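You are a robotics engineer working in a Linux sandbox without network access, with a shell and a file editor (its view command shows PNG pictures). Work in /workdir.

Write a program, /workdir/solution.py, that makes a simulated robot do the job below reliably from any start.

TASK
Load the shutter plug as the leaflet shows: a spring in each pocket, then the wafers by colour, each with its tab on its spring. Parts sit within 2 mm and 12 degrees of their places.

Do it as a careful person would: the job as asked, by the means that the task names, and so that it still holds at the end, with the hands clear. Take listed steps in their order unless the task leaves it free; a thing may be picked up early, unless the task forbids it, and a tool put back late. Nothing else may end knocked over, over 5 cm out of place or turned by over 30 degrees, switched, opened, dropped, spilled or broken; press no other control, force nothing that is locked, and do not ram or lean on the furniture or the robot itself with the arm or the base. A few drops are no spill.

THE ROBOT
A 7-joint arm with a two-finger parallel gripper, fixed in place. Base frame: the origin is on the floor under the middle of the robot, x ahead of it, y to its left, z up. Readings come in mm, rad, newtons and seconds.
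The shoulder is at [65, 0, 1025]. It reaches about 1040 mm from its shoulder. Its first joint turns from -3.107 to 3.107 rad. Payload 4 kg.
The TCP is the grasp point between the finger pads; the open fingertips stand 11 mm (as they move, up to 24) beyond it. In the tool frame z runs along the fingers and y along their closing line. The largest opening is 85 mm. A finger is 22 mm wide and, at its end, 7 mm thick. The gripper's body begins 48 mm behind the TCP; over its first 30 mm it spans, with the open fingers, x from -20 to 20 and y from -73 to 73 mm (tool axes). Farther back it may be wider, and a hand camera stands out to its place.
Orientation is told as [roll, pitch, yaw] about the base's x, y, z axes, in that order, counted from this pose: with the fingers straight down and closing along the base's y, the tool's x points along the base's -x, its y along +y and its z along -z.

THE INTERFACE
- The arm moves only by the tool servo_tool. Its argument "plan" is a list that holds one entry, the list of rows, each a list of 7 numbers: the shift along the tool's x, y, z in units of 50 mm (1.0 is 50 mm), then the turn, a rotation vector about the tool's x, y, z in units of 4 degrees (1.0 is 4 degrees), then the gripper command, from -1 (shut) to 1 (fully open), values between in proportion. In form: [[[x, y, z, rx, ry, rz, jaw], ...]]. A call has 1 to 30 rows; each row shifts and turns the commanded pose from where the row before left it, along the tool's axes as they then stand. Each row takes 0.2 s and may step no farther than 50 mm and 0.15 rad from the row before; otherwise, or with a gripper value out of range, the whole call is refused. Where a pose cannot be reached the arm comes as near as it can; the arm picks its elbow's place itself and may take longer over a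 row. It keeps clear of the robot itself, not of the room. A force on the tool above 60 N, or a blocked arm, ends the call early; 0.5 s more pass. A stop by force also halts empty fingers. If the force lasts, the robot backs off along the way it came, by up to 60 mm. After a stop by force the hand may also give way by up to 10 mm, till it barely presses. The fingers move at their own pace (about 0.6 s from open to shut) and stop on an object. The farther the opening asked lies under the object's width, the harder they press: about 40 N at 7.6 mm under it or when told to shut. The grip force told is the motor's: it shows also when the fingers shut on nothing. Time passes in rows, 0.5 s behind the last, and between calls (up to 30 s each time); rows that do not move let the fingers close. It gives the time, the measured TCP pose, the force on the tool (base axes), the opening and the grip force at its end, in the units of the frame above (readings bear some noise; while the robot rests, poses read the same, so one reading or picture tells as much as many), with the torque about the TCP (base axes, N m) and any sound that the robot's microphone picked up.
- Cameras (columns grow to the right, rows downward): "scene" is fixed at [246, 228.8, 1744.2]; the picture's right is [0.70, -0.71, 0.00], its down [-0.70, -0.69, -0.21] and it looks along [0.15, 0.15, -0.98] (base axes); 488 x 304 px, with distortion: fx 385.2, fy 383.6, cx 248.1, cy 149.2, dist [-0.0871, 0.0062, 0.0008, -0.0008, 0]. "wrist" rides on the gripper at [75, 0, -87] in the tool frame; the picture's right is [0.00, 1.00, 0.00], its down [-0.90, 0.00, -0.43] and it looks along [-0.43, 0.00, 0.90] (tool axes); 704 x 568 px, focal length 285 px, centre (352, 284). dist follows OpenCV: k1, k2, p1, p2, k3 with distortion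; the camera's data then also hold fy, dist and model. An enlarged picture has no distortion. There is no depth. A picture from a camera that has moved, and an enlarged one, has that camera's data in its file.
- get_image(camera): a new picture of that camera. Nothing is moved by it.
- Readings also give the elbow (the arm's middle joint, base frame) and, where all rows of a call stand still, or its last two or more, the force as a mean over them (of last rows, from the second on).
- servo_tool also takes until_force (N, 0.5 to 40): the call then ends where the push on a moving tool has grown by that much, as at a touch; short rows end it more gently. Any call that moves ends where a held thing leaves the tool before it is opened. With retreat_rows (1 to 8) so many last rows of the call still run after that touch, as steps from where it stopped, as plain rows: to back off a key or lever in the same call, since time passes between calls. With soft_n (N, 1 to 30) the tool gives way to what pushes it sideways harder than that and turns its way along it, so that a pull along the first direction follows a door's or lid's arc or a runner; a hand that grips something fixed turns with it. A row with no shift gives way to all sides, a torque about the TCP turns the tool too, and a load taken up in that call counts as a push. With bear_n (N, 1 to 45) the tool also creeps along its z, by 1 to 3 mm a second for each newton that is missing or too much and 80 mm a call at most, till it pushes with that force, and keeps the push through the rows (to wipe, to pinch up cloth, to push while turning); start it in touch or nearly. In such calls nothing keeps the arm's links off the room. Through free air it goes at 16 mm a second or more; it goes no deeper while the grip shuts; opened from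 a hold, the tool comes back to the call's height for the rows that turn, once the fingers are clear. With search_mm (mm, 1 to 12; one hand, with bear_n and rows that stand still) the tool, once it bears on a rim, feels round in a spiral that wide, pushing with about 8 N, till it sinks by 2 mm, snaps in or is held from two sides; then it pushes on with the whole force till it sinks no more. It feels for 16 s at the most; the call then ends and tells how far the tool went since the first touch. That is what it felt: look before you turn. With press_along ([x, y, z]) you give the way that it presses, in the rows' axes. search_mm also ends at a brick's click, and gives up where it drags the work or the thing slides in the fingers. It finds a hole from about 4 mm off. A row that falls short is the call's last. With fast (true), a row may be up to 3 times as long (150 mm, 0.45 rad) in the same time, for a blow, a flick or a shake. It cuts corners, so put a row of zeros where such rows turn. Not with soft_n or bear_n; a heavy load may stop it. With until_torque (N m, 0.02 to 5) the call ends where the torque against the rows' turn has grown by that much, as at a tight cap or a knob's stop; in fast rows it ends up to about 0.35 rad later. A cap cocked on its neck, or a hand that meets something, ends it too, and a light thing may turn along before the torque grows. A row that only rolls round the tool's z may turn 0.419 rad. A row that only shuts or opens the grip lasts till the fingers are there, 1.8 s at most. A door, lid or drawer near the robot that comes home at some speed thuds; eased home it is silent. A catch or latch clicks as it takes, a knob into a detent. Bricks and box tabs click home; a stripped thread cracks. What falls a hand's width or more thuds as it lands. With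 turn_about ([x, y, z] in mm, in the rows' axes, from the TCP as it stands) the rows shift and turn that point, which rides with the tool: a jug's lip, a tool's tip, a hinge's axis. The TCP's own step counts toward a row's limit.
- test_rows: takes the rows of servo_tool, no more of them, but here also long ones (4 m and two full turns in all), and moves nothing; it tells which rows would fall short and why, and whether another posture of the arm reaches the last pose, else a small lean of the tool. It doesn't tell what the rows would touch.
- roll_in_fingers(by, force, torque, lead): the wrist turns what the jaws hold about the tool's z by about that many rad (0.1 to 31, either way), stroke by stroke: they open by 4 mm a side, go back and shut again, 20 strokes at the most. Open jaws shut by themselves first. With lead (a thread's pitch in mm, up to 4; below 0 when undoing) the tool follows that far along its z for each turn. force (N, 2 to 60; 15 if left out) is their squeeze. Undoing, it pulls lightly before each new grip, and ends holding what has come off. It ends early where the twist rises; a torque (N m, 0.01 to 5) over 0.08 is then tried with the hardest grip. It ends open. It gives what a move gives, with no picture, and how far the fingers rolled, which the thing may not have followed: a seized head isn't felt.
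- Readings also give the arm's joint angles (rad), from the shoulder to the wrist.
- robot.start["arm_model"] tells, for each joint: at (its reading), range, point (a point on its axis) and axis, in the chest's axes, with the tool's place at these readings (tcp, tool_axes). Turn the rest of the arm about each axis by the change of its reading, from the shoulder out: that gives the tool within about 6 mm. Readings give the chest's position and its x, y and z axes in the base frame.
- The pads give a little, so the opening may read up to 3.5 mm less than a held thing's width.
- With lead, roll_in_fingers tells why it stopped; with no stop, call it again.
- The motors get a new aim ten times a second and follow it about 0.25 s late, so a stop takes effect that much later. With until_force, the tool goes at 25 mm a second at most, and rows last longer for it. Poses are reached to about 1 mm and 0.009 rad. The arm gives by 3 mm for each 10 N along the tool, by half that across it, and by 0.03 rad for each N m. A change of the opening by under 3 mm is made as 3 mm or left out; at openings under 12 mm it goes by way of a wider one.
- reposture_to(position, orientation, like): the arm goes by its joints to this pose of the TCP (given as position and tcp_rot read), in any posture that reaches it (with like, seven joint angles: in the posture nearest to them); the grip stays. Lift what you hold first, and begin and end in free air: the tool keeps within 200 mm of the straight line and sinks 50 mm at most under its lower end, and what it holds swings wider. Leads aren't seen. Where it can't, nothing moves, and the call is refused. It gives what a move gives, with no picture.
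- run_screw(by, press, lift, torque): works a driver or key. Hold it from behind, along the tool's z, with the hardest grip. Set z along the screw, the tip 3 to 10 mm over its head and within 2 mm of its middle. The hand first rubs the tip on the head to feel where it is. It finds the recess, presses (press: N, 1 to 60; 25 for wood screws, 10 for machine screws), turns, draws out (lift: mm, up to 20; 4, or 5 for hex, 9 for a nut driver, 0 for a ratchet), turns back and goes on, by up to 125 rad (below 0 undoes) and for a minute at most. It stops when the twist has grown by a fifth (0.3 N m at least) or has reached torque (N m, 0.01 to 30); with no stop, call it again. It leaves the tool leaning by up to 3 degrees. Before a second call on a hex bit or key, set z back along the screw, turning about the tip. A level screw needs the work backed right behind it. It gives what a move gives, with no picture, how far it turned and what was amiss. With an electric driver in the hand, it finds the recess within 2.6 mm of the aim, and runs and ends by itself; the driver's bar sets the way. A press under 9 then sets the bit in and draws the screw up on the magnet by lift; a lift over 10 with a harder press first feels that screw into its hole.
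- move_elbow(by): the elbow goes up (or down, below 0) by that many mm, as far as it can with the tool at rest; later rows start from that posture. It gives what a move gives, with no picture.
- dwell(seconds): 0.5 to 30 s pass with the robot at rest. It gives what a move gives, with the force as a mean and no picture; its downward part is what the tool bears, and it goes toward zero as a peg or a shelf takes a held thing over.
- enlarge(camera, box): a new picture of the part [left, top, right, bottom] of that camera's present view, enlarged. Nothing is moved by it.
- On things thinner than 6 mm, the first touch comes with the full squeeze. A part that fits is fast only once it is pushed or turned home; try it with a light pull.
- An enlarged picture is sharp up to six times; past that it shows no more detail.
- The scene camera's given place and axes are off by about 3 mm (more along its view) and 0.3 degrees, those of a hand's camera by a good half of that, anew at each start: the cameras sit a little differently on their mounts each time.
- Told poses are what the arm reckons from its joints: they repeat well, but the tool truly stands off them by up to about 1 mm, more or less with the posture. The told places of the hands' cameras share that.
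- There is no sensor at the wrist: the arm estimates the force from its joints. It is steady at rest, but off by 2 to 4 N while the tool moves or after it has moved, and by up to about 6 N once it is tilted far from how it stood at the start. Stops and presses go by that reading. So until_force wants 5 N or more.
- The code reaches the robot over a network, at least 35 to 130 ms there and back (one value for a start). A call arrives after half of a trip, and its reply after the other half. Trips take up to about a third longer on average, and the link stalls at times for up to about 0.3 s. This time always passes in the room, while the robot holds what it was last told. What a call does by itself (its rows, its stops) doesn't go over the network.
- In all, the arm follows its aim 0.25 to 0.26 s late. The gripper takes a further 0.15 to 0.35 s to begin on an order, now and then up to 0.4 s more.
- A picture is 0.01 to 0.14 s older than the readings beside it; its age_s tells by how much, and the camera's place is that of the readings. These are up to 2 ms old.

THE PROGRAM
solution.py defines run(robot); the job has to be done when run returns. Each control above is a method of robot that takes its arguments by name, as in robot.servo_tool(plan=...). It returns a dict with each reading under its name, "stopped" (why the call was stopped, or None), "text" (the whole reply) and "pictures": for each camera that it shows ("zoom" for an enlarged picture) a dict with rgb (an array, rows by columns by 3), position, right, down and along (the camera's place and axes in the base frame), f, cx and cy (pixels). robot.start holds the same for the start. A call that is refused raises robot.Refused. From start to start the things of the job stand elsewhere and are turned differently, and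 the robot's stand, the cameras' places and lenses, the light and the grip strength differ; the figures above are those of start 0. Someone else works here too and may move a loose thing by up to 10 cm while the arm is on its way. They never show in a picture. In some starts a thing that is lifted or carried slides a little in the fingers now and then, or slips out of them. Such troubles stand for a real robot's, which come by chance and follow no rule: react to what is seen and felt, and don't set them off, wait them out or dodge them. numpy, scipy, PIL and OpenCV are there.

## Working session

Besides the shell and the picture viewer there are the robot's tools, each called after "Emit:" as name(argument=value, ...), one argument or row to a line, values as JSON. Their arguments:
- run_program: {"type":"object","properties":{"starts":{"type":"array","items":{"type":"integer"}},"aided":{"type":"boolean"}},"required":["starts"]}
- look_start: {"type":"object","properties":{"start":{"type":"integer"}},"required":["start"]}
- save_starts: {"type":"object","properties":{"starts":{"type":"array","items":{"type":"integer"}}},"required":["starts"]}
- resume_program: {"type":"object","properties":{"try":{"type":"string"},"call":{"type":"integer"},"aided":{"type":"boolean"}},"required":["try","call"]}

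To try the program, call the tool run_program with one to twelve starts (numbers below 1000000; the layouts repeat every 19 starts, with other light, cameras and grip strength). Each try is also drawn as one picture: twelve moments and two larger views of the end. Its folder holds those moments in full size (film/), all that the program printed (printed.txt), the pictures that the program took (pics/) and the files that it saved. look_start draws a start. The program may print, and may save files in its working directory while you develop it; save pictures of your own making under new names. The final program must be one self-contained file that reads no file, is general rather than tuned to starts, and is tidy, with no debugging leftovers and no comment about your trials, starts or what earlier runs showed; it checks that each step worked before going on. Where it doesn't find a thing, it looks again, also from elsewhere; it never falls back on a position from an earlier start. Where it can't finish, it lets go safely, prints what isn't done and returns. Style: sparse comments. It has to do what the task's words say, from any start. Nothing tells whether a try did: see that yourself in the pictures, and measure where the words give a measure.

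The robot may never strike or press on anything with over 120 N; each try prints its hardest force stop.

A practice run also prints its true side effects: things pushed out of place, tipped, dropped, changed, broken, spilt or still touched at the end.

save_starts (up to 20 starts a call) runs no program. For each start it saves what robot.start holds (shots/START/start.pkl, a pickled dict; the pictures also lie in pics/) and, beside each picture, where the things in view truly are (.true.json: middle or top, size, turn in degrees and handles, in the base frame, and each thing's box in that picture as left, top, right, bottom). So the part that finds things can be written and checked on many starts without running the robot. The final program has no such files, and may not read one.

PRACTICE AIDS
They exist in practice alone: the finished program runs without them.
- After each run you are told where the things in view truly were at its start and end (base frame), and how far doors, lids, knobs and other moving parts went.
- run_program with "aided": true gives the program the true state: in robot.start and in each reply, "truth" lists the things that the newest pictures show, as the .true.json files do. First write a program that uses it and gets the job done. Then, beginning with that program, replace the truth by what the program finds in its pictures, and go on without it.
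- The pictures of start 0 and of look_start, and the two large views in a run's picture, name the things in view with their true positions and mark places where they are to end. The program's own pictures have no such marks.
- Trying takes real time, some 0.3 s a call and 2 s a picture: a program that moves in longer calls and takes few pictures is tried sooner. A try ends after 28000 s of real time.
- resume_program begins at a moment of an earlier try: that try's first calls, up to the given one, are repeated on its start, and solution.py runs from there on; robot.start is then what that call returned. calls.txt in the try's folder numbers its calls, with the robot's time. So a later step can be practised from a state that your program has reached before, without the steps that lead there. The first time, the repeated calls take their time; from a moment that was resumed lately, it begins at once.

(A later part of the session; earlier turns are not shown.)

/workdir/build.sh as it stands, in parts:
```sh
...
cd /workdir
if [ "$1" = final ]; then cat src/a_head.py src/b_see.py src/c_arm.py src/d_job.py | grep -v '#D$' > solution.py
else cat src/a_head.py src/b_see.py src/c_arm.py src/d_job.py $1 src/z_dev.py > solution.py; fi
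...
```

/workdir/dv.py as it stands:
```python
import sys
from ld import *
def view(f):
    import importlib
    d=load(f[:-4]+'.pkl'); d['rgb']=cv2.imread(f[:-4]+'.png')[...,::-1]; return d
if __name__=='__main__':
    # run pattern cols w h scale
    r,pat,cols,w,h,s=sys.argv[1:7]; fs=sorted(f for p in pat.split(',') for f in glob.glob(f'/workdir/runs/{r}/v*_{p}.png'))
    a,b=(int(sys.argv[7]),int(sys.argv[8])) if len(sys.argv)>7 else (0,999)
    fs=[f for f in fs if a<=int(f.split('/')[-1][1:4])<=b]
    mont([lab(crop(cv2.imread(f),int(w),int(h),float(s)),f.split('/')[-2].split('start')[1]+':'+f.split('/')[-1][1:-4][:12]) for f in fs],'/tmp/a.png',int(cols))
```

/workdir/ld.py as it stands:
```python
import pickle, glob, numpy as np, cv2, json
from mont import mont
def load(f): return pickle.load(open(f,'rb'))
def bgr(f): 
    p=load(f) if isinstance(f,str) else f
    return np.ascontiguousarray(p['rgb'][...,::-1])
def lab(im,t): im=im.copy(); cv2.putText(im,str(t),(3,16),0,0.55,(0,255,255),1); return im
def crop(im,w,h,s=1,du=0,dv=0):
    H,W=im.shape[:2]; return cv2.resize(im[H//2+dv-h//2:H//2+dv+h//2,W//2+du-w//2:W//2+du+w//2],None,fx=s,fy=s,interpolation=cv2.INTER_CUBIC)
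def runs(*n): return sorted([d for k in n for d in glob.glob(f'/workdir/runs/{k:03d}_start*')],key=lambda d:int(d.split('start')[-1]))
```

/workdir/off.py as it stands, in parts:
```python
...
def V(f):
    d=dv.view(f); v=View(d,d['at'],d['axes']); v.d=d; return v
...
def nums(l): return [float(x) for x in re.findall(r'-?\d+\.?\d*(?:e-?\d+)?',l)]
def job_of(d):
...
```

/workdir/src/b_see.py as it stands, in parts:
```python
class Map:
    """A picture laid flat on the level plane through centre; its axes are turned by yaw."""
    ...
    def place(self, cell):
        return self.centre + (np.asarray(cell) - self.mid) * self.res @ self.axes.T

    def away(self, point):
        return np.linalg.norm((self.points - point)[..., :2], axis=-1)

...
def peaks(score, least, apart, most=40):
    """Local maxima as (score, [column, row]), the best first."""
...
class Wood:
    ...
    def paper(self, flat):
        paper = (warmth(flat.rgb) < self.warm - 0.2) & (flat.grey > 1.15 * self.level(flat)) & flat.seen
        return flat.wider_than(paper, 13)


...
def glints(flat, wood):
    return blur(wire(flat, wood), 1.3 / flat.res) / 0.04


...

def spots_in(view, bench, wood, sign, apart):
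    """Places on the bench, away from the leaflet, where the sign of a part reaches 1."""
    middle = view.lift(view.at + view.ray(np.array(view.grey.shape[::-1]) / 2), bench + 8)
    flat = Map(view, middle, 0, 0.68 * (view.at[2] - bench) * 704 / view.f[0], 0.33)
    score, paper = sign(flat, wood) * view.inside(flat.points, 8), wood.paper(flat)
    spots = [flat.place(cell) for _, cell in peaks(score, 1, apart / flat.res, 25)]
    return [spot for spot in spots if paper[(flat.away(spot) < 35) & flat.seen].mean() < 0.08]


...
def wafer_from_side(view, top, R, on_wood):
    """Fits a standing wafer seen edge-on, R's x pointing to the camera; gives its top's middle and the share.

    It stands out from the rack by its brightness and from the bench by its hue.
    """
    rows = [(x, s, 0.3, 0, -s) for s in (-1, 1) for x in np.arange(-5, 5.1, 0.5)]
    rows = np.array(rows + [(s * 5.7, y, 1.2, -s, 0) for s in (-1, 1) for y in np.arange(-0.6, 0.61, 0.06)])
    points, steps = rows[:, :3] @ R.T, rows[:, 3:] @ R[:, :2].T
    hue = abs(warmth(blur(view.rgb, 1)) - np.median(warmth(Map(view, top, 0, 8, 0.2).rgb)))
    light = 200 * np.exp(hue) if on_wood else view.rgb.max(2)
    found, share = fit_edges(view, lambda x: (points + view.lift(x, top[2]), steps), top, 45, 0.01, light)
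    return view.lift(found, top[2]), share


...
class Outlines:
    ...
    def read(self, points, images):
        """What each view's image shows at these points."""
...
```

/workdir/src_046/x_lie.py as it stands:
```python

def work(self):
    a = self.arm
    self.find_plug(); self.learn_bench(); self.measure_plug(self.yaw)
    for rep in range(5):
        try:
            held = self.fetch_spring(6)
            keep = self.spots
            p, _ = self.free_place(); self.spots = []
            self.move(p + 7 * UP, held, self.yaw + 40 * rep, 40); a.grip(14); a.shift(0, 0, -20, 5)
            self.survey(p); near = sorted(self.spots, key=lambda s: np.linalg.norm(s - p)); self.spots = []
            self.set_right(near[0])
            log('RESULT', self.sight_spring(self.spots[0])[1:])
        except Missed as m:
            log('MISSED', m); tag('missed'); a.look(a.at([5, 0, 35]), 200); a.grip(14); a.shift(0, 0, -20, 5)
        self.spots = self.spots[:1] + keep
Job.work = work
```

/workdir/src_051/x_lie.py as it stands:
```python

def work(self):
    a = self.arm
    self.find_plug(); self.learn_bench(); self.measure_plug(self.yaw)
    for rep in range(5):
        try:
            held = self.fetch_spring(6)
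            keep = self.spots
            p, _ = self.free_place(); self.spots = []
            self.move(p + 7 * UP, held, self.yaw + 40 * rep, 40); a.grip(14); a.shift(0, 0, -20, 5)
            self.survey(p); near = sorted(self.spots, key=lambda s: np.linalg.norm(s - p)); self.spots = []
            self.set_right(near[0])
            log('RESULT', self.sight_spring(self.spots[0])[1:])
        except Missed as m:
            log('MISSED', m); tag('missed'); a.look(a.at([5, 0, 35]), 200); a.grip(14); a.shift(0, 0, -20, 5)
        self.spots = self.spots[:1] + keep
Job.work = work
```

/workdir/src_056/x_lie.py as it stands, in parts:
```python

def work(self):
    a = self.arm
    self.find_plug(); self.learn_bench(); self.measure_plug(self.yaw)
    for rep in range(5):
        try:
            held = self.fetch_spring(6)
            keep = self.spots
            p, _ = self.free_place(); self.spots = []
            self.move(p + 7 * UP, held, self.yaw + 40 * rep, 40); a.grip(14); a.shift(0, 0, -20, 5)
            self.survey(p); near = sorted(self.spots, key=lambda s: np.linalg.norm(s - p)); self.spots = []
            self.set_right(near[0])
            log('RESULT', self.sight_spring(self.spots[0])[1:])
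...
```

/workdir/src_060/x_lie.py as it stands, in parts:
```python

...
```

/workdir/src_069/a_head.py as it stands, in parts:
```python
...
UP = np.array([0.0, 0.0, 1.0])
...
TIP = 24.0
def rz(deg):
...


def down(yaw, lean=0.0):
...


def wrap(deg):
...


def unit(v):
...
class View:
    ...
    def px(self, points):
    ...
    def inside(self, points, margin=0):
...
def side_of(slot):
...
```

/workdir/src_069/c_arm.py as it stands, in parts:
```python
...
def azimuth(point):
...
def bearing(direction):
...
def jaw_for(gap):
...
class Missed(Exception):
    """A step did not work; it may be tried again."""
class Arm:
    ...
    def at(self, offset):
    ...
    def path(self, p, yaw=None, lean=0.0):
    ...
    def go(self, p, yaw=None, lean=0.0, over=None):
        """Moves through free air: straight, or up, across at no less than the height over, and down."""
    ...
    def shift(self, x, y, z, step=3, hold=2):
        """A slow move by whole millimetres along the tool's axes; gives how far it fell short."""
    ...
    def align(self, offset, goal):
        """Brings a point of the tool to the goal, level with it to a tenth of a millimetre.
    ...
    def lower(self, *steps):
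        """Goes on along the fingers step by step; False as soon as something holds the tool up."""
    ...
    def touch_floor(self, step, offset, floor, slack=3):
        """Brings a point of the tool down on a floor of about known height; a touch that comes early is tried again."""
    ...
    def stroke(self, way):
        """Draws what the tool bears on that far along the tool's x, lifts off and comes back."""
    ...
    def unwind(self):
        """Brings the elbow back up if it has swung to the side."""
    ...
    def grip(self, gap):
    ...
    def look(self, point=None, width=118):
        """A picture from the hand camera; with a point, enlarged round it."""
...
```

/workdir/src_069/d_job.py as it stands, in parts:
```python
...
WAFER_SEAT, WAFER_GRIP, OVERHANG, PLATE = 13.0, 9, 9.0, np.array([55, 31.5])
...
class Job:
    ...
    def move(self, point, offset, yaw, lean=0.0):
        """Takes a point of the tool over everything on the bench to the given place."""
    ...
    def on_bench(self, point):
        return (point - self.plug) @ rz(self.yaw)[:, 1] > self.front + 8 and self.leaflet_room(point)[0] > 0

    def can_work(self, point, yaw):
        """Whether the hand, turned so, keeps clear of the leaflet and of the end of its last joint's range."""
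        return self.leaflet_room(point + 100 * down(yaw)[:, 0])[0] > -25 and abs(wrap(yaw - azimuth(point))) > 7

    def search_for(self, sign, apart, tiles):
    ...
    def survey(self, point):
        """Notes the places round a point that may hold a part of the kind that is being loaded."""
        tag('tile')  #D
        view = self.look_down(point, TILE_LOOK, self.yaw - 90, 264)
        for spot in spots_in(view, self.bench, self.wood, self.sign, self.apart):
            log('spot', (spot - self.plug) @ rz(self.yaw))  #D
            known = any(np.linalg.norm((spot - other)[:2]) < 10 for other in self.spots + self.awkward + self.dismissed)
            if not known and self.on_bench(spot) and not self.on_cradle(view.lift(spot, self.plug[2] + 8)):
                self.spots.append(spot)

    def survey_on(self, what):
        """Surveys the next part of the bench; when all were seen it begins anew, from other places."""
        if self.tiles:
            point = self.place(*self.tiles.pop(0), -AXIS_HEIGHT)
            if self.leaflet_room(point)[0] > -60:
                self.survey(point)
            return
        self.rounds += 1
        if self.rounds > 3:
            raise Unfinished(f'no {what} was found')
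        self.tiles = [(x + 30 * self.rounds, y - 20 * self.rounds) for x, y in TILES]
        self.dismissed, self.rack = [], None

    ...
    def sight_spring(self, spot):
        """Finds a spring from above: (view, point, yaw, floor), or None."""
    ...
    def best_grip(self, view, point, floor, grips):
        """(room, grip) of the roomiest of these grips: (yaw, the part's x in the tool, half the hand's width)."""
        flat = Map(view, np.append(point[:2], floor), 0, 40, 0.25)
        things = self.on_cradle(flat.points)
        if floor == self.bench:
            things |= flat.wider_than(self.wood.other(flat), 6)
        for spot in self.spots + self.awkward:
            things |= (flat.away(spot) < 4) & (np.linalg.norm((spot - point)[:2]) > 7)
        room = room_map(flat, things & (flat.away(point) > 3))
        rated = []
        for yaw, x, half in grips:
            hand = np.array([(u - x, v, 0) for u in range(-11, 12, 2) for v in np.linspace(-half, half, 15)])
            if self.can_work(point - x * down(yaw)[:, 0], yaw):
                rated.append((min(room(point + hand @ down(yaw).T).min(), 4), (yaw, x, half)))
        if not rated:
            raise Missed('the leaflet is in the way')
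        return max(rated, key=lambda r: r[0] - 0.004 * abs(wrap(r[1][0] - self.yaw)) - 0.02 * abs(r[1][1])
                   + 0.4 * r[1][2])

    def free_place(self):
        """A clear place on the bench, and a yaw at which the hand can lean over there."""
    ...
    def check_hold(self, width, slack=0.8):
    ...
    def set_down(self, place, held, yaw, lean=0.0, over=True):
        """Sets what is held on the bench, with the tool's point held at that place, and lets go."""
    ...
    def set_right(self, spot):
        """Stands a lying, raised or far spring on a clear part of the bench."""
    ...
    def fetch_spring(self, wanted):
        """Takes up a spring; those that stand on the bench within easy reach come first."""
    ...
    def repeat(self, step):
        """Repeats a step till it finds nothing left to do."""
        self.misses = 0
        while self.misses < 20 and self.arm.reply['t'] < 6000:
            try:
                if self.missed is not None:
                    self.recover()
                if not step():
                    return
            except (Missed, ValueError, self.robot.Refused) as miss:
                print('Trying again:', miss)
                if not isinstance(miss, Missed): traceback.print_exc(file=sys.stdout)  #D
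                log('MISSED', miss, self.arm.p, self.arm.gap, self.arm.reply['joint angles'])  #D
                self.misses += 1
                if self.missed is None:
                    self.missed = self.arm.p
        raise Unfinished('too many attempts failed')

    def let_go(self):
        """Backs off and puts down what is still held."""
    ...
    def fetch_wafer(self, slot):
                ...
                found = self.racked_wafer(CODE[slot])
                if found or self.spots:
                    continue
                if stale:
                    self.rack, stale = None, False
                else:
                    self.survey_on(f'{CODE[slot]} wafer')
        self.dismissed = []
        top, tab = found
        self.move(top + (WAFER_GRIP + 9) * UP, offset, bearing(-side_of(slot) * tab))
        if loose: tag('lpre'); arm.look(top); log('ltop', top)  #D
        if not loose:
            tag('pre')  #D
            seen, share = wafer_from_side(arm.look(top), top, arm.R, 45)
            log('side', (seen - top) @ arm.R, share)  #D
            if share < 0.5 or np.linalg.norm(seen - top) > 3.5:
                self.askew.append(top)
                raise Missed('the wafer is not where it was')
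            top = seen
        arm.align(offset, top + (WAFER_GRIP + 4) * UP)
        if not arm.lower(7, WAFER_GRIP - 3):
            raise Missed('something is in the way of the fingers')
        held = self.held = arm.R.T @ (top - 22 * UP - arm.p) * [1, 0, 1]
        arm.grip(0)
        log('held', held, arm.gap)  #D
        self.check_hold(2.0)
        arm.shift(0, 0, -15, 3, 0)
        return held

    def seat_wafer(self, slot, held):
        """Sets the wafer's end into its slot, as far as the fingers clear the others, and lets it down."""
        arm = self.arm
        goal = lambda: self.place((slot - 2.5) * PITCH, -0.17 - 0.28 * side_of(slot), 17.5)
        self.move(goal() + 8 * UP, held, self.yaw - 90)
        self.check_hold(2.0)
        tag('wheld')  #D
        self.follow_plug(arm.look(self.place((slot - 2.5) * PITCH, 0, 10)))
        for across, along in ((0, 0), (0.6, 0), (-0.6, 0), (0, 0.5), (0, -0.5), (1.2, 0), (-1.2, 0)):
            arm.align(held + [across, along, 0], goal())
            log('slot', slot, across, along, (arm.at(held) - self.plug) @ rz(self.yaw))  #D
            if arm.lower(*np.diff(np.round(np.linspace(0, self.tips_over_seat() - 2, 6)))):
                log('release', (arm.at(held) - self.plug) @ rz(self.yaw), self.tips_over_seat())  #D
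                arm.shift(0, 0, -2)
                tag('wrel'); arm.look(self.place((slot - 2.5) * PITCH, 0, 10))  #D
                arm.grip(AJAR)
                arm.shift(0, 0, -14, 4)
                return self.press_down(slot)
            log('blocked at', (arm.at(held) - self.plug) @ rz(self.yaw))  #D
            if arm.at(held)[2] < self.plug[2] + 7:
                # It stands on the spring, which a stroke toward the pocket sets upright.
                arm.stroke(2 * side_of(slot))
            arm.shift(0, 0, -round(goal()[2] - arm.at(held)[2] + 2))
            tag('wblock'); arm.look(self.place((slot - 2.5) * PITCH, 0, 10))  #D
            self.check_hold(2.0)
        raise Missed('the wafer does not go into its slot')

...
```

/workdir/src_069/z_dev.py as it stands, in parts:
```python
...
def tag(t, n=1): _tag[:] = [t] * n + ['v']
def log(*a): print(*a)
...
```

View /tmp/m.png

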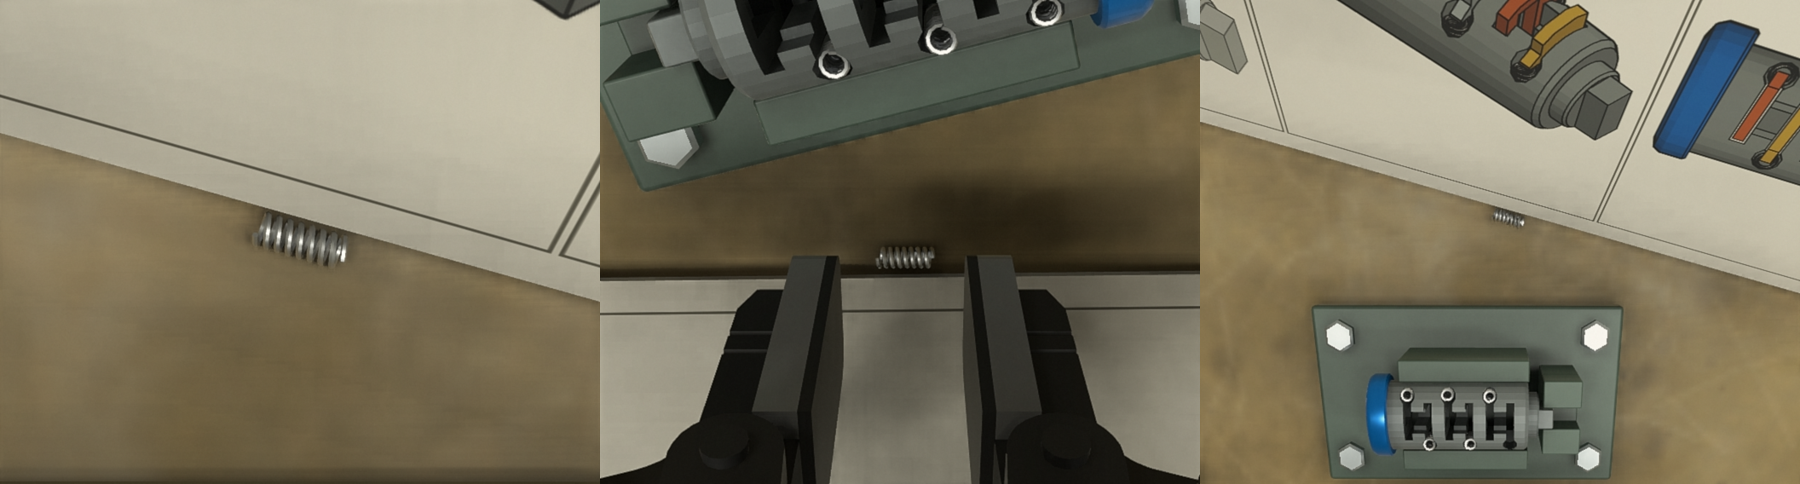

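```bash
cd /workdir && sed -n '165,262p' runs/051_start137/log.txt | grep -v "^spot" | cut -c1-140; cat src/x_lie.py | head -60
```

```text
      [v039_tile t=394.2]
      [v040_sight t=396.2]
ring [430.12 201.33 750.69] -0.0 coil [431.76 203.89 742.49] 45 0.011
      [v041_sight t=398.0]
ring [393.35 243.81 750.69] -0.0 coil [391.11 242.59 742.49] 45 0.014
      [v042_sight t=399.8]
ring [449.16 183.51 750.69] 0.01 coil [451.98 184.78 742.49] 45 0.012
      [v043_sight t=401.6]
ring [412.91 223.62 750.69] -0.01 coil [412.89 224.5  742.49] 45 0.015
      [v044_tile t=403.8]
      [v045_sight t=405.8]
ring [430.35 201.62 750.69] 0.01 coil [432.38 203.85 742.49] 45 0.014
      [v046_sight t=407.4]
ring [449.17 183.2  750.69] 0.01 coil [452.21 184.41 742.49] 45 0.013
      [v047_sight t=409.2]
ring [393.65 244.2  750.69] 0.0 coil [393.5  244.86 742.49] 45 0.014
      [v048_sight t=411.0]
ring [412.11 224.99 750.69] -0.01 coil [412.28 224.28 742.49] 45 0.013
      [v049_sight t=412.6]
ring [430.63 203.1  750.69] 0.03 coil [432.02 204.96 742.49] 45 0.015
      [v050_tile t=416.2]
      [v051_tile t=419.6]
      [v052_tile t=423.8]
      [v053_tile t=425.9]
      [v054_tile t=428.6]
      [v055_tile t=432.7]
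      [v056_tile t=434.8]
      [v057_tile t=437.1]
      [v058_sight t=439.3]
ring [494.94 147.41 750.69] 0.0 coil [492.72 146.2  742.49] 45 0.012
      [v059_tile t=443.1]
      [v060_tile t=446.9]
      [v061_tile t=449.7]
      [v062_tile t=451.9]
      [v063_tile t=455.5]
      [v064_sight t=457.7]
ring [512.61 382.34 750.69] -0.04 coil [511.99 385.38 742.49] 120 0.107
      [v065_over t=460.5]
free [ -40. -116.  -36.] 135.06667314924346
      [v066_sight t=462.7]
ring [512.79 382.42 750.69] -0.03 coil [511.99 385.38 742.49] 120 0.105
flat grip -0.7377008444217302 270 -8.25 22.5
lower 7 0.9 [504.8 381.  770.4] [-1.6, -0.7, 2.2]
touch -1.8 [504.4 380.8 766.6] [-1.2, -0.6, -1.0]
touch -1.1 [504.8 381.  765.3] [-0.4, 0.7, -0.8]
touch -0.5 [504.5 381.2 763.9] [-0.6, 0.7, 2.1]
touch 1.4 [504.5 381.2 763.8] [-1.4, -0.3, 5.3]
      [v067_flat t=481.7]
flat held 11.2 [ 0.07  0.02 -0.57]
      [v068_down t=491.6]
touch -0.1 [342.4 295.9 767.6] [-1.2, 1.9, -2.3]
touch 0.5 [342.6 295.6 766.2] [-1.5, 1.6, -2.0]
touch 0.8 [342.7 295.7 764.5] [-2.1, 0.8, 0.5]
touch 2.7 [342.7 295.7 764.4] [-2.6, 0.3, 3.7]
set down [0.25 0.2  0.03]
      [v069_sight t=508.1]
ring [350.55 298.48 750.69] -0.06 coil [348.91 301.06 742.49] 135 0.101
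      [v070_corner t=524.5]
touch 0.3 [335.1 314.9 761.1] [-0.6, 2.5, 1.5]
touch 0.6 [335.9 314.1 759.2] [-0.8, 2.3, 1.1]
touch 2.6 [335.9 314.4 759. ] [-1.4, 2.7, 4.7]
corner [ 0.29 -0.41  0.55]
      [v071_corner t=529.4]
      [v072_corner t=531.9]
corner held 4.1
      [v073_down t=538.9]
touch 0.3 [357.8 292.1 771.6] [-1.4, 1.7, -1.5]
touch -0.1 [357.  293.1 769.4] [-1.6, 0.5, 0.0]
touch -0.1 [357.  293.2 767.4] [-1.4, 0.4, 0.6]


def work(self):
    a = self.arm
    self.repeat(self.get_bearings)
    n = [int(abs(a.mount[1]) * 100)]
    def step():
        if a.reply['t'] > 1300: return False
        held = self.fetch_spring(6)
        keep = self.spots
        p, heading = self.free_place(); self.spots = []
        yaw = heading + 10 * (n[0] % 5 - 2)
        self.move(p + 35 * UP, held, yaw)
        a.go(p + 25 * UP - down(yaw, 40) @ held, yaw, 40)
        a.go(p + 7 * UP - down(yaw, 40) @ held); a.grip(14); a.shift(0, 0, -20, 5)
        self.survey(p); near = sorted(self.spots, key=lambda s: np.linalg.norm(s - p)); self.spots = keep
        n[0] += 1
        if near:
            log('BEGIN')
            self.set_right(near[0])
            found = self.sight_spring(self.spots[0])
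            log('RESULT', 'gone' if not found else 'standing' if found[2] is None else 'lying')
        return True
    self.repeat(step)
Job.work = work
```

```bash
cd /workdir && python3 - <<'EOF'
p='src/b_see.py'; s=open(p).read()
def rep(a,b):
    global s
    assert s.count(a)==1,(a,s.count(a)); s=s.replace(a,b)
rep("light = 200 * np.exp(hue) if on_wood","light = 200 * np.exp(hue.clip(0, 0.5)) if on_wood")
rep('''def spots_in(view, bench, wood, sign, apart):
    """Places on the bench, away from the leaflet, where the sign of a part reaches 1."""''','''def spots_in(view, bench, wood, sign, apart, margin):
    """Places on the bench, about margin or more from the leaflet, where the sign of a part reaches 1."""''')
rep("peaks(score, 1, apart / flat.res, 25)]","peaks(score, 1, apart / flat.res)]")
rep("paper[(flat.away(spot) < 35) & flat.seen]","paper[(flat.away(spot) < margin) & flat.seen]")
open(p,'w').write(s)

p='src/d_job.py'; s=open(p).read()
rep("self.front + 8 and self.leaflet_room(point)[0] > 0","self.front + 8 and self.leaflet_room(point)[0] > -4")
rep("self.sign, self.apart):\n            log('spot'","self.sign, self.apart, 4 if self.rounds else 35):\n            log('spot'")
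rep('''"""Surveys the next part of the bench; when all were seen it begins anew, from other places."""''',
    '''"""Surveys the next part of the bench; when all were seen it begins anew, elsewhere and up to the leaflet."""''')
rep('''    def can_work(self, point, yaw):
        """Whether the hand, turned so, keeps clear of the leaflet and of the end of its last joint's range."""
        return self.leaflet_room(point + 100 * down(yaw)[:, 0])[0] > -25 and abs(wrap(yaw - azimuth(point))) > 7
''','''    def can_work(self, point, yaw, spare=7):
        """Whether the hand, turned so, keeps clear of the leaflet and of the end of its last joint's range."""
        return self.leaflet_room(point + 100 * down(yaw)[:, 0])[0] > -25 and abs(wrap(yaw - azimuth(point))) >= spare
''')
rep('''            if self.can_work(point - x * down(yaw)[:, 0], yaw):
                rated.append((min(room(point + hand @ down(yaw).T).min(), 4), (yaw, x, half)))
        if not rated:
            raise Missed('the leaflet is in the way')
        return max(rated, key=lambda r: r[0] - 0.004 * abs(wrap(r[1][0] - self.yaw)) - 0.02 * abs(r[1][1])
                   + 0.4 * r[1][2])
''','''            clear, tool = min(room(point + hand @ down(yaw).T).min(), 4), point - x * down(yaw)[:, 0]
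            merit = clear - 0.004 * abs(wrap(yaw - self.yaw)) - 0.02 * abs(x) + 0.4 * half
            if self.can_work(tool, yaw, 0):
                rated.append((merit - 5 * (not self.can_work(tool, yaw)), clear, (yaw, x, half)))
        if not rated:
            raise Missed('the leaflet is in the way')
        return max(rated)[1:]
''')
old=s[s.index("        top, tab = found\n"):s.index("        arm.align(offset, top + (WAFER_GRIP + 4) * UP)")]
rep(old,'''        top, tab = found
        on_wood = top[2] < self.bench + 26
        if on_wood:
            top[2] = self.bench + 22
        self.move(top + (WAFER_GRIP + 9) * UP, offset, bearing(-side_of(slot) * tab))
        tag('lpre' if loose else 'pre')  #D
        seen, share = wafer_from_side(arm.look(top), top, arm.R, on_wood)
        log('side', loose, on_wood, top, (seen - top) @ arm.R, share)  #D
        if share > (0.35 if on_wood else 0.5) and np.linalg.norm(seen - top) < 3.5:
            top = seen
        elif not loose:
            self.askew.append(top)
            raise Missed('the wafer is not where it was')
''')
rep('''        for across, along in ((0, 0), (0.6, 0), (-0.6, 0), (0, 0.5), (0, -0.5), (1.2, 0), (-1.2, 0)):
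            arm.align(held + [across, along, 0], goal())
            log('slot', slot, across, along, (arm.at(held) - self.plug) @ rz(self.yaw))  #D
''','''        tries = [(0, 0), (0.6, 0), (-0.6, 0), (0, 0.5), (0, -0.5), (1.2, 0), (-1.2, 0)]
        for _ in range(len(tries)):
            arm.align(held + [*tries[0], 0], goal())
            log('slot', slot, *tries[0], (arm.at(held) - self.plug) @ rz(self.yaw))  #D
''')
rep('''                # It stands on the spring, which a stroke toward the pocket sets upright.
                arm.stroke(2 * side_of(slot))
''','''                # It stands on the spring: a stroke sets that upright, and the next try keeps farther from it.
                arm.stroke(2 * side_of(slot))
                held = held + [0.6 * side_of(slot), 0, 0]
            else:
                tries.pop(0)
''')
open(p,'w').write(s)
EOF
cat > src/x_foot.py <<'EOF'


def work(self):
    a = self.arm
    self.repeat(self.get_bearings)
    n = [int(abs(a.mount[1]) * 100)]
    def foot(x, d):
        p = self.place(x, 30, -36)
        for _ in range(6):
            g = np.array([self.leaflet_room(p + 30 * e)[0] - self.leaflet_room(p - 30 * e)[0] for e in np.eye(3)[:2]] + [0])
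            p = p - unit(g) * (self.leaflet_room(p)[0] - d)
        side = rz(90) @ unit(g)
        slope = (self.leaflet_room(p + 40 * side)[0] - self.leaflet_room(p - 40 * side)[0]) / 80
        return p, bearing(-unit(g) - slope * side)
    def step():
        if a.reply['t'] > 1500: return False
        self.rounds = 0
        held = self.fetch_spring(6)
        keep = self.spots
        p, heading = self.free_place(); self.spots = []
        self.move(p + 35 * UP, held, heading)
        a.go(p + 25 * UP - down(heading, 40) @ held, heading, 40)
        a.go(p + 7 * UP - down(heading, 40) @ held); a.grip(14); a.shift(0, 0, -20, 5)
        self.survey(p); near = sorted(self.spots, key=lambda s: np.linalg.norm(s - p)); self.spots = keep
        n[0] += 1
        found = near and self.sight_spring(near[0])
        if not found or found[2] is None: return True
        view, point, yaw, floor = found
        d = (3, 3, 6, 11, 17)[n[0] % 5]
        q, into = foot((-20, -70, 20, -110)[n[0] % 4], d)
        turn = yaw + 90
        if abs(wrap(turn - azimuth(point))) < 90: turn += 180
        held = self.held = np.array([-8.25, 0, TIP]); under = np.append(point[:2], floor)
        a.jaw = jaw_for(19); self.move(under + 18 * UP, held, turn); a.align(held, under + 12 * UP); a.lower(7)
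        a.touch_floor((0, 0, 2), held, floor); a.grip(6); self.check_hold(11, 1.8); a.shift(0, 0, -10, 3, 0)
        spin = 0 if d < 10 else (25, -50, 90)[n[0] % 3] * (d > 12 or 0.5)
        log('PLACE', d, (q - self.plug) @ rz(self.yaw), 'off', wrap(into - azimuth(q)), spin)
        self.set_down(q, held, into + (spin if abs(spin) < 30 else 0))
        log('joints', a.reply['joint angles'])
        a.unwind()
        self.spots = []; self.rounds = 1; self.dismissed = []
        self.survey(self.place(-70 + 30 * (n[0] % 3), 0, -36))
        near = [s for s in self.spots if np.linalg.norm((s - q)[:2]) < 25]; self.spots = keep
        if not near:
            log('RESULT not seen'); return True
        for k in range(3):
            try:
                self.set_right(near[0]); break
            except Missed as m:
                log('RESULT miss', m, a.reply['joint angles']); self.let_go()
        found = self.spots and self.sight_spring(self.spots[0])
        log('RESULT', 'gone' if not found else 'standing' if found[2] is None else 'lying')
        return True
    self.repeat(step)
Job.work = work
EOF
./build.sh src/x_foot.py
```

```text
1890 solution.py
```

Emit:
run_program(
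  starts=[137,100,307,318],
)

```text
start 137: the program ran to its end; ended at 1561 s after 899 calls; force stops 0; side effects: none; picture: runs/076_start137/film.png
truly, at the start (base frame, mm): wafer spring middle [254.0, 471.0, 746.0], turned 26.0 degrees; copper wafer middle [494.0, 148.0, 763.0], turned -44.0 degrees; wafer spring middle [305.0, 504.0, 746.0], turned -91.0 degrees; steel wafer middle [453.0, 187.0, 763.0], turned -44.0 degrees; wafer spring middle [250.0, 409.0, 746.0], turned 146.0 degrees; steel wafer middle [433.0, 206.0, 763.0], turned -44.0 degrees; wafer spring middle [286.0, 396.0, 746.0], turned 99.0 degrees; copper wafer middle [474.0, 167.0, 763.0], turned -44.0 degrees; wafer holder middle [442.0, 195.0, 749.0], turned -44.0 degrees; shutter plug middle [460.0, 354.0, 776.0], turned -45.0 degrees; leaflet middle [559.0, 499.0, 873.0], turned -59.0 degrees; spring holder middle [305.0, 450.0, 750.0], turned -47.0 degrees
truly, at the end (base frame, mm): copper wafer middle [494.0, 148.0, 763.0], turned -44.0 degrees; brass wafer middle [413.0, 225.0, 763.0], turned -44.0 degrees; wafer spring middle [405.0, 329.0, 742.0], turned 126.0 degrees; steel wafer middle [453.0, 187.0, 763.0], turned -44.0 degrees; steel wafer middle [433.0, 206.0, 763.0], turned -44.0 degrees; copper wafer middle [474.0, 167.0, 763.0], turned -44.0 degrees; brass wafer middle [393.0, 245.0, 763.0], turned -44.0 degrees; wafer holder middle [442.0, 195.0, 749.0], turned -44.0 degrees; shutter plug middle [460.0, 354.0, 776.0], turned -45.0 degrees; spring holder middle [305.0, 450.0, 750.0], turned -48.0 degrees; leaflet middle [560.0, 500.0, 873.0], turned -59.0 degrees

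start 100: the program ran to its end; ended at 1581 s after 936 calls; force stops 0; side effects: none; picture: runs/076_start100/film.png
truly, at the start (base frame, mm): copper wafer middle [696.0, 278.0, 763.0], turned -23.0 degrees; steel wafer middle [645.0, 300.0, 763.0], turned -23.0 degrees; copper wafer middle [671.0, 289.0, 763.0], turned -23.0 degrees; brass wafer middle [568.0, 333.0, 763.0], turned -23.0 degrees; wafer holder middle [632.0, 305.0, 749.0], turned -23.0 degrees; shutter plug middle [566.0, 460.0, 776.0], turned -45.0 degrees
truly, at the end (base frame, mm): copper wafer middle [696.0, 278.0, 763.0], turned -23.0 degrees; brass wafer middle [593.0, 322.0, 763.0], turned -23.0 degrees; steel wafer middle [645.0, 300.0, 763.0], turned -23.0 degrees; steel wafer middle [619.0, 311.0, 763.0], turned -23.0 degrees; copper wafer middle [671.0, 289.0, 763.0], turned -23.0 degrees; brass wafer middle [568.0, 333.0, 763.0], turned -23.0 degrees; shutter plug middle [566.0, 460.0, 776.0], turned -45.0 degrees; spring holder middle [424.0, 559.0, 750.0], turned -45.0 degrees; wafer holder middle [632.0, 305.0, 749.0], turned -23.0 degrees
solution.py:31: RuntimeWarning: invalid value encountered in divide
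  return v / np.linalg.norm(v, axis=-1, keepdims=True)
  r = _umath_linalg.det(a, signature=signature)

start 307: the program ran to its end; ended at 1596 s after 985 calls; force stops 0; side effects: none; picture: runs/076_start307/film.png
truly, at the start (base frame, mm): copper wafer middle [599.0, 186.0, 763.0], turned -27.0 degrees; brass wafer middle [499.0, 237.0, 763.0], turned -27.0 degrees; steel wafer middle [549.0, 212.0, 763.0], turned -27.0 degrees; steel wafer middle [524.0, 224.0, 763.0], turned -27.0 degrees; copper wafer middle [574.0, 199.0, 763.0], turned -27.0 degrees; brass wafer middle [474.0, 249.0, 763.0], turned -27.0 degrees; shutter plug middle [530.0, 354.0, 776.0], turned -45.0 degrees; spring holder middle [389.0, 453.0, 750.0], turned -45.0 degrees; wafer holder middle [536.0, 217.0, 749.0], turned -27.0 degrees; leaflet middle [634.0, 573.0, 873.0], turned -52.0 degrees
truly, at the end (base frame, mm): wafer spring middle [371.0, 356.0, 742.0], turned 43.0 degrees; copper wafer middle [599.0, 186.0, 763.0], turned -27.0 degrees; wafer spring middle [388.0, 264.0, 742.0], turned -99.0 degrees; brass wafer middle [499.0, 237.0, 763.0], turned -27.0 degrees; wafer spring middle [368.0, 352.0, 742.0], turned 47.0 degrees; steel wafer middle [549.0, 212.0, 763.0], turned -27.0 degrees; wafer spring middle [409.0, 254.0, 742.0], turned -42.0 degrees; steel wafer middle [524.0, 224.0, 763.0], turned -27.0 degrees; wafer spring middle [571.0, 479.0, 742.0], turned 12.0 degrees; copper wafer middle [574.0, 199.0, 763.0], turned -27.0 degrees; wafer spring middle [578.0, 484.0, 742.0], turned 38.0 degrees; brass wafer middle [474.0, 249.0, 763.0], turned -27.0 degrees; shutter plug middle [530.0, 354.0, 776.0], turned -45.0 degrees; spring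 holder middle [389.0, 453.0, 750.0], turned -45.0 degrees; wafer holder middle [536.0, 217.0, 749.0], turned -27.0 degrees; leaflet middle [652.0, 585.0, 873.0], turned -49.0 degrees

start 318: the program ran to its end; ended at 1582 s after 933 calls; force stops 0; side effects: none; picture: runs/076_start318/film.png
truly, at the start (base frame, mm): copper wafer middle [502.0, 188.0, 763.0], turned -29.0 degrees; brass wafer middle [404.0, 243.0, 763.0], turned -29.0 degrees; steel wafer middle [453.0, 215.0, 763.0], turned -29.0 degrees; steel wafer middle [428.0, 229.0, 763.0], turned -29.0 degrees; copper wafer middle [477.0, 202.0, 763.0], turned -29.0 degrees; brass wafer middle [379.0, 256.0, 763.0], turned -29.0 degrees; shutter plug middle [460.0, 354.0, 776.0], turned -45.0 degrees; spring holder middle [319.0, 456.0, 750.0], turned -45.0 degrees; wafer holder middle [440.0, 221.0, 749.0], turned -29.0 degrees; leaflet middle [584.0, 556.0, 873.0], turned -43.0 degrees
truly, at the end (base frame, mm): copper wafer middle [502.0, 188.0, 763.0], turned -29.0 degrees; brass wafer middle [404.0, 243.0, 763.0], turned -29.0 degrees; steel wafer middle [453.0, 215.0, 763.0], turned -29.0 degrees; steel wafer middle [428.0, 229.0, 763.0], turned -29.0 degrees; copper wafer middle [477.0, 202.0, 763.0], turned -29.0 degrees; brass wafer middle [379.0, 256.0, 763.0], turned -29.0 degrees; shutter plug middle [460.0, 354.0, 776.0], turned -45.0 degrees; spring holder middle [320.0, 433.0, 750.0], turned -46.0 degrees; wafer holder middle [440.0, 221.0, 749.0], turned -29.0 degrees
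```

```bash
cd /workdir; for d in runs/076_*; do echo $d; grep -h "PLACE\|RESULT\|MISSED\|joints\|flat grip\|astray\|Error" $d/log.txt | cut -c1-190; done
```

```text
runs/076_start100
PLACE 6 [nan nan nan] off nan 0
    raise LinAlgError("SVD did not converge")
numpy.linalg.LinAlgError: SVD did not converge
MISSED SVD did not converge [484.6 393.5 773.3] 11.1 [0.792, 0.918, 0.091, 1.333, -0.093, 0.895, 0.105]
PLACE 11 [nan nan nan] off nan 12.5
    raise LinAlgError("SVD did not converge")
numpy.linalg.LinAlgError: SVD did not converge
MISSED SVD did not converge [443.  435.1 772.7] 11.1 [0.874, 0.92, 0.054, 1.33, -0.058, 0.895, -0.023]
flat grip 4 270 0.0 22.5
PLACE 17 [nan nan nan] off nan -50
    raise LinAlgError("SVD did not converge")
numpy.linalg.LinAlgError: SVD did not converge
MISSED SVD did not converge [400.8 476.5 773.6] 11.1 [0.977, 0.93, 0.061, 1.302, -0.065, 0.911, -0.119]
PLACE 3 [nan nan nan] off nan 0
    raise LinAlgError("SVD did not converge")
numpy.linalg.LinAlgError: SVD did not converge
MISSED SVD did not converge [519.  287.1 773. ] 11.1 [0.527, 0.853, -0.052, 1.491, 0.056, 0.799, 0.185]
PLACE 3 [nan nan nan] off nan 0
    raise LinAlgError("SVD did not converge")
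numpy.linalg.LinAlgError: SVD did not converge
MISSED SVD did not converge [441.6 349.5 772.2] 11.1 [0.635, 0.824, -0.171, 1.585, 0.185, 0.747, -0.101]
PLACE 6 [nan nan nan] off nan 0
    raise LinAlgError("SVD did not converge")
numpy.linalg.LinAlgError: SVD did not converge
MISSED SVD did not converge [560.8 245.3 773.1] 11.1 [0.318, 0.899, -0.246, 1.419, 0.257, 0.853, 0.143]
PLACE 11 [nan nan nan] off nan 45.0
    raise LinAlgError("SVD did not converge")
numpy.linalg.LinAlgError: SVD did not converge
MISSED SVD did not converge [399.7 392.6 772.7] 11.1 [0.703, 0.836, -0.253, 1.576, 0.272, 0.764, -0.29]
flat grip 4 270 0.0 22.5
PLACE 17 [nan nan nan] off nan 25
    raise LinAlgError("SVD did not converge")
numpy.linalg.LinAlgError: SVD did not converge
MISSED SVD did not converge [336.4 470.4 773.4] 11.1 [0.988, 0.862, -0.087, 1.473, 0.094, 0.81, -0.325]
flat grip 4 270 0.0 22.5
PLACE 3 [nan nan nan] off nan 0
    raise LinAlgError("SVD did not converge")
numpy.linalg.LinAlgError: SVD did not converge
MISSED SVD did not converge [506.2 383.9 773.2] 11.1 [0.707, 0.937, -0.003, 1.286, 0.002, 0.918, 0.073]
flat grip 4 270 0.0 22.5
PLACE 3 [nan nan nan] off nan 0
    raise LinAlgError("SVD did not converge")
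numpy.linalg.LinAlgError: SVD did not converge
MISSED SVD did not converge [456.9 420.5 772.4] 11.1 [0.829, 0.918, 0.035, 1.337, -0.037, 0.888, 0.0]
runs/076_start137
MISSED stopped in row 13: the held thing left the tool; the commanded pose is now the measured one [ 334.8  431.1 1019.4] 0.0 [0.555, 0.641, -0.848, 1.251, 0.468, 1.445, 1.686]
PLACE 3 [-58.15  76.5  -36.  ] off -16.89260884362554 0
joints [0.478, 1.1, -0.813, 1.196, 0.785, 1.155, 2.368]
RESULT not seen
PLACE 6 [ 25.79  52.38 -36.  ] off -8.470113941178994 0
joints [0.281, 1.079, -0.885, 1.293, 0.843, 1.15, 2.445]
flat grip -2.406386219785475 270 -4.4 22.5
RESULT miss something is in the way of the fingers [0.419, 1.011, -0.543, 1.297, 0.552, 0.981, 2.555]
flat grip -0.1815353299546132 270 -4.4 22.5
RESULT standing
MISSED stopped in row 20: the held thing left the tool; the commanded pose is now the measured one [ 391.   289.1 1042.2] 0.0 [1.487, 0.524, 1.257, 1.508, -0.499, 1.473, 0.567]
PLACE 11 [-97.74  78.   -36.  ] off -20.41424016255644 45.0
joints [0.529, 1.127, -0.873, 1.173, 0.84, 1.19, 2.283]
RESULT not seen
PLACE 17 [-14.84  50.75 -36.  ] off -12.231377854829816 25
joints [1.031, 0.925, 0.534, 1.353, -0.503, 0.998, -2.567]
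flat grip 1.8726101360042904 270 0.0 22.5
RESULT standing
PLACE 3 [-58.15  76.5  -36.  ] off -16.89260884362554 0
joints [0.834, 0.935, 0.009, 1.22, -0.009, 0.984, 2.848]
RESULT not seen
PLACE 3 [ 26.6  55.5 -36. ] off -8.365891420285067 0
joints [0.298, 1.075, -0.84, 1.285, 0.812, 1.127, 2.468]
flat grip 1.4797908459169167 270 -8.25 22.5
RESULT standing
PLACE 6 [-96.49  82.88 -36.  ] off -20.24008996312878 0
MISSED stopped in row 20: the held thing left the tool; the commanded pose is now the measured one [420.3 439.  839.2] 6.1 [1.222, 0.871, 0.653, 1.347, -0.543, 1.107, 2.594]
MISSED stopped in row 13: the held thing left the tool; the commanded pose is now the measured one [ 365.8  285.4 1026.2] 0.0 [0.504, 0.307, -0.326, 1.576, 0.099, 1.278, 0.764]
flat grip 4 180 -10.875 19.0
PLACE 11 [-13.39  56.6  -36.  ] off -12.080463093517551 -25.0
joints [0.304, 1.173, -1.061, 1.285, 1.016, 1.243, 1.855]
flat grip -0.5590169943749475 270 -8.25 22.5
RESULT lying
runs/076_start307
PLACE 3 [-57.8 126.  -36. ] off -5.4733247489129155 0
joints [0.656, 1.248, -0.403, 0.574, 0.389, 1.361, 2.925]
RESULT not seen
PLACE 3 [ 30.47 115.5  -36.  ] off 2.808105425555482 0
joints [0.799, 1.253, 0.709, 0.62, -0.677, 1.407, -2.869]
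RESULT not seen
PLACE 6 [-96.29 129.   -36.  ] off -8.681623125137975 0
joints [0.667, 1.285, -0.642, 0.562, 0.623, 1.396, 2.806]
RESULT not seen
PLACE 11 [ -9.72 112.   -36.  ] off -0.69057332181535 45.0
joints [0.476, 1.29, -0.846, 0.663, 0.819, 1.396, 2.848]
RESULT not seen
PLACE 17 [-59.57 112.05 -36.  ] off -5.5744480837746835 25
joints [0.923, 1.199, 0.604, 0.719, -0.572, 1.339, -2.58]
RESULT not seen
PLACE 3 [ 30.47 115.5  -36.  ] off 2.808105425555482 0
joints [0.771, 1.234, 0.588, 0.616, -0.562, 1.388, -2.904]
RESULT not seen
flat grip -3.220825430855317 90 8.25 22.5
MISSED something is in the way of the fingers [572.7 479.3 770.8] 19.2 [0.744, 1.225, -0.031, 0.628, 0.033, 1.274, -0.08]
flat grip 4 90 4.4 22.5
MISSED something is in the way of the fingers [551.  511.6 771.2] 19.2 [0.787, 1.262, -0.063, 0.545, 0.059, 1.326, -0.035]
flat grip 4 90 0.0 22.5
PLACE 3 [-95.88 132.   -36.  ] off -8.671212110923193 0
joints [0.684, 1.288, -0.59, 0.52, 0.571, 1.414, 2.826]
RESULT not seen
flat grip 4 90 8.25 22.5
PLACE 6 [ -9.1 117.  -36. ] off -0.7493018573514405 0
joints [0.536, 1.253, -0.586, 0.628, 0.569, 1.356, 2.934]
RESULT not seen
flat grip 4 90 0.0 22.5
MISSED something is in the way of the fingers [635.3 415.9 771.6] 19.2 [0.627, 1.251, 0.01, 0.56, -0.009, 1.312, 0.063]
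flat grip 4 90 0.0 22.5
MISSED something is in the way of the fingers [579.6 485.3 771.9] 19.2 [0.754, 1.264, 0.031, 0.532, -0.035, 1.335, -0.058]
flat grip 4 270 0.0 22.5
MISSED stopped in row 4: the held thing left the tool; the commanded pose is now the measured one [408.2 311.4 759.1] 7.0 [1.89, 1.63, 1.203, 1.473, -0.272, 1.093, -1.806]
flat grip 4 90 0.0 22.5
astray [525.8 138.8 791.9] [525.99 139.64 790.64] [0.093, 0.757, -0.422, 1.752, 0.637, 0.731, 1.484] [-1.1, 0.2, -1.6]
MISSED the arm did not get there [525.8 138.8 791.9] 3.8 [0.093, 0.757, -0.422, 1.752, 0.637, 0.731, 1.484]
MISSED stopped in row 10: the held thing left the tool; the commanded pose is now the measured one [406.7 252.1 877.5] 0.0 [0.637, 0.48, 0.014, 1.824, -0.005, 0.834, -1.115]
flat grip 4 90 0.0 22.5
PLACE 11 [-58.81 118.02 -36.  ] off -5.53179541710395 -25.0
joints [0.538, 1.34, -1.025, 0.623, 0.991, 1.463, 2.299]
RESULT not seen
runs/076_start318
PLACE 3 [-113.55  130.5   -36.  ] off -4.896723662689965 0
joints [0.616, 1.243, -0.927, 0.876, 0.892, 1.339, 2.665]
RESULT not seen
PLACE 3 [-24.48 133.5  -36.  ] off 2.759549103320097 0
joints [0.96, 1.101, 0.506, 0.929, -0.478, 1.208, -2.85]
RESULT not seen
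PLACE 6 [-73.51 129.   -36.  ] off -1.476798851181229 0
MISSED stopped in row 18: the held thing left the tool; the commanded pose is now the measured one [429.7 423.6 839.8] 5.5 [0.468, 0.934, -0.773, 1.337, 0.667, 1.134, 1.398]
PLACE 11 [ 15.29 127.   -36.  ] off 6.212231401848726 45.0
joints [0.923, 1.101, 0.564, 0.951, -0.532, 1.211, -2.765]
RESULT not seen
PLACE 17 [-113.06  116.5   -36.  ] off -5.004298748458751 25
joints [1.075, 1.063, 0.429, 0.997, -0.408, 1.154, -2.564]
RESULT not seen
flat grip 4 270 0.0 22.5
MISSED stopped in row 13: the held thing left the tool; the commanded pose is now the measured one [ 370.   298.2 1025.4] 0.0 [0.134, 0.476, -0.97, 1.524, 0.398, 1.356, 0.333]
flat grip 4 180 5.800000000000001 19.0
MISSED stopped in row 7: the held thing left the tool; the commanded pose is now the measured one [293.4 398.1 839.3] 0.0 [0.897, 0.618, -0.209, 1.747, 0.166, 0.792, 0.478]
flat grip 4 90 0.0 22.5
MISSED stopped in row 7: the held thing left the tool; the commanded pose is now the measured one [322.  301.  840.1] 5.1 [0.848, 0.496, -0.005, 1.969, 0.007, 0.67, -0.079]
flat grip 4 90 0.0 22.5
PLACE 3 [-24.48 133.5  -36.  ] off 2.759549103320097 0
joints [0.843, 1.077, 0.192, 0.906, -0.183, 1.175, -3.0]
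RESULT not seen
flat grip 4 270 0.0 22.5
MISSED stopped in row 1: the held thing left the tool; the commanded pose is now the measured one [336.3 315.2 821.6] 4.7 [0.131, 1.007, -1.26, 1.881, 1.075, 1.152, 2.115]
flat grip 4 90 0.0 22.5
PLACE 3 [-73.62 132.   -36.  ] off -1.4696211954945397 0
joints [0.515, 1.309, -1.141, 0.885, 1.093, 1.422, 2.656]
RESULT not seen
flat grip -1.515292035631501 90 8.25 22.5
PLACE 6 [ 15.05 132.   -36.  ] off 6.161012237954509 0
joints [0.768, 1.075, 0.152, 0.909, -0.143, 1.168, -2.962]
RESULT not seen
flat grip 4 90 0.0 22.5
MISSED something is in the way of the fingers [334.3 330.7 766.5] 13.7 [1.384, 1.426, 0.614, 0.888, -0.017, 1.845, -2.468]
```

```bash
cd /workdir && cat > /tmp/ns.py <<'EOF'
import sys; sys.path.insert(0,'/workdir')
from off import *
ims=[]
for d in sorted(glob.glob(f'/workdir/runs/{sys.argv[1]}_start*')):
    if d.endswith('100'): continue
    j=job_of(d); L=j.log
    for i,l in enumerate(L):
        if l.startswith('RESULT not seen'):
            pl=[x for x in L[:i] if x.startswith('PLACE')][-1]; q=j.place(*nums(pl)[1:4])
            name=[re.search(r'v\d+_tile',x).group() for x in L[:i] if '_tile' in x][-1]
            view=V(f'{d}/{name}.png'); u,v=view.px(q).astype(int)
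            flat=Map(view,np.append(q[:2],j.bench+8),0,50,0.33); paper=j.wood.paper(flat)
            sc=glints(flat,j.wood)*view.inside(flat.points,8)
            out=[(round(s,1),round(paper[(flat.away(flat.place(c))<4)&flat.seen].mean(),2),round(j.leaflet_room(flat.place(c))[0],1),round(flat.away(q)[int(c[1]),int(c[0])])) for s,c in peaks(sc*(flat.away(q)<25),1,30,3)]
            print(d[-8:],name,nums(pl)[0],u,v,out)
            im=cv2.resize(view.rgb.astype(np.uint8),(352,284)); cv2.circle(im,(u//2,v//2),14,(255,0,0)); ims.append(im)
ims=ims[:20]+[ims[0]*0]*(-len(ims[:20])%5)
cv2.imwrite('/tmp/m.png',np.vstack([np.hstack(ims[k:k+5]) for k in range(0,len(ims),5)])[...,::-1])
EOF
python3 /tmp/ns.py 076 2>/dev/null
```

```text
start137 v017_tile 3.0 398 -50 []
start137 v048_tile 11.0 6 -56 []
start137 v071_tile 3.0 279 -46 []
start307 v012_tile 3.0 140 -328 []
start307 v018_tile 3.0 789 -269 []
start307 v024_tile 6.0 104 -350 []
start307 v031_tile 11.0 350 -256 []
start307 v039_tile 17.0 393 -241 []
start307 v045_tile 3.0 653 -263 []
start307 v128_tile 3.0 -28 -368 []
start307 v143_tile 6.0 615 -276 []
start307 v199_tile 11.0 271 -286 []
start318 v012_tile 3.0 -107 -359 []
start318 v018_tile 3.0 560 -389 []
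start318 v031_tile 11.0 465 -341 []
start318 v039_tile 17.0 166 -273 []
start318 v106_tile 3.0 422 -383 []
start318 v128_tile 3.0 63 -375 []
start318 v180_tile 6.0 736 -375 []
```

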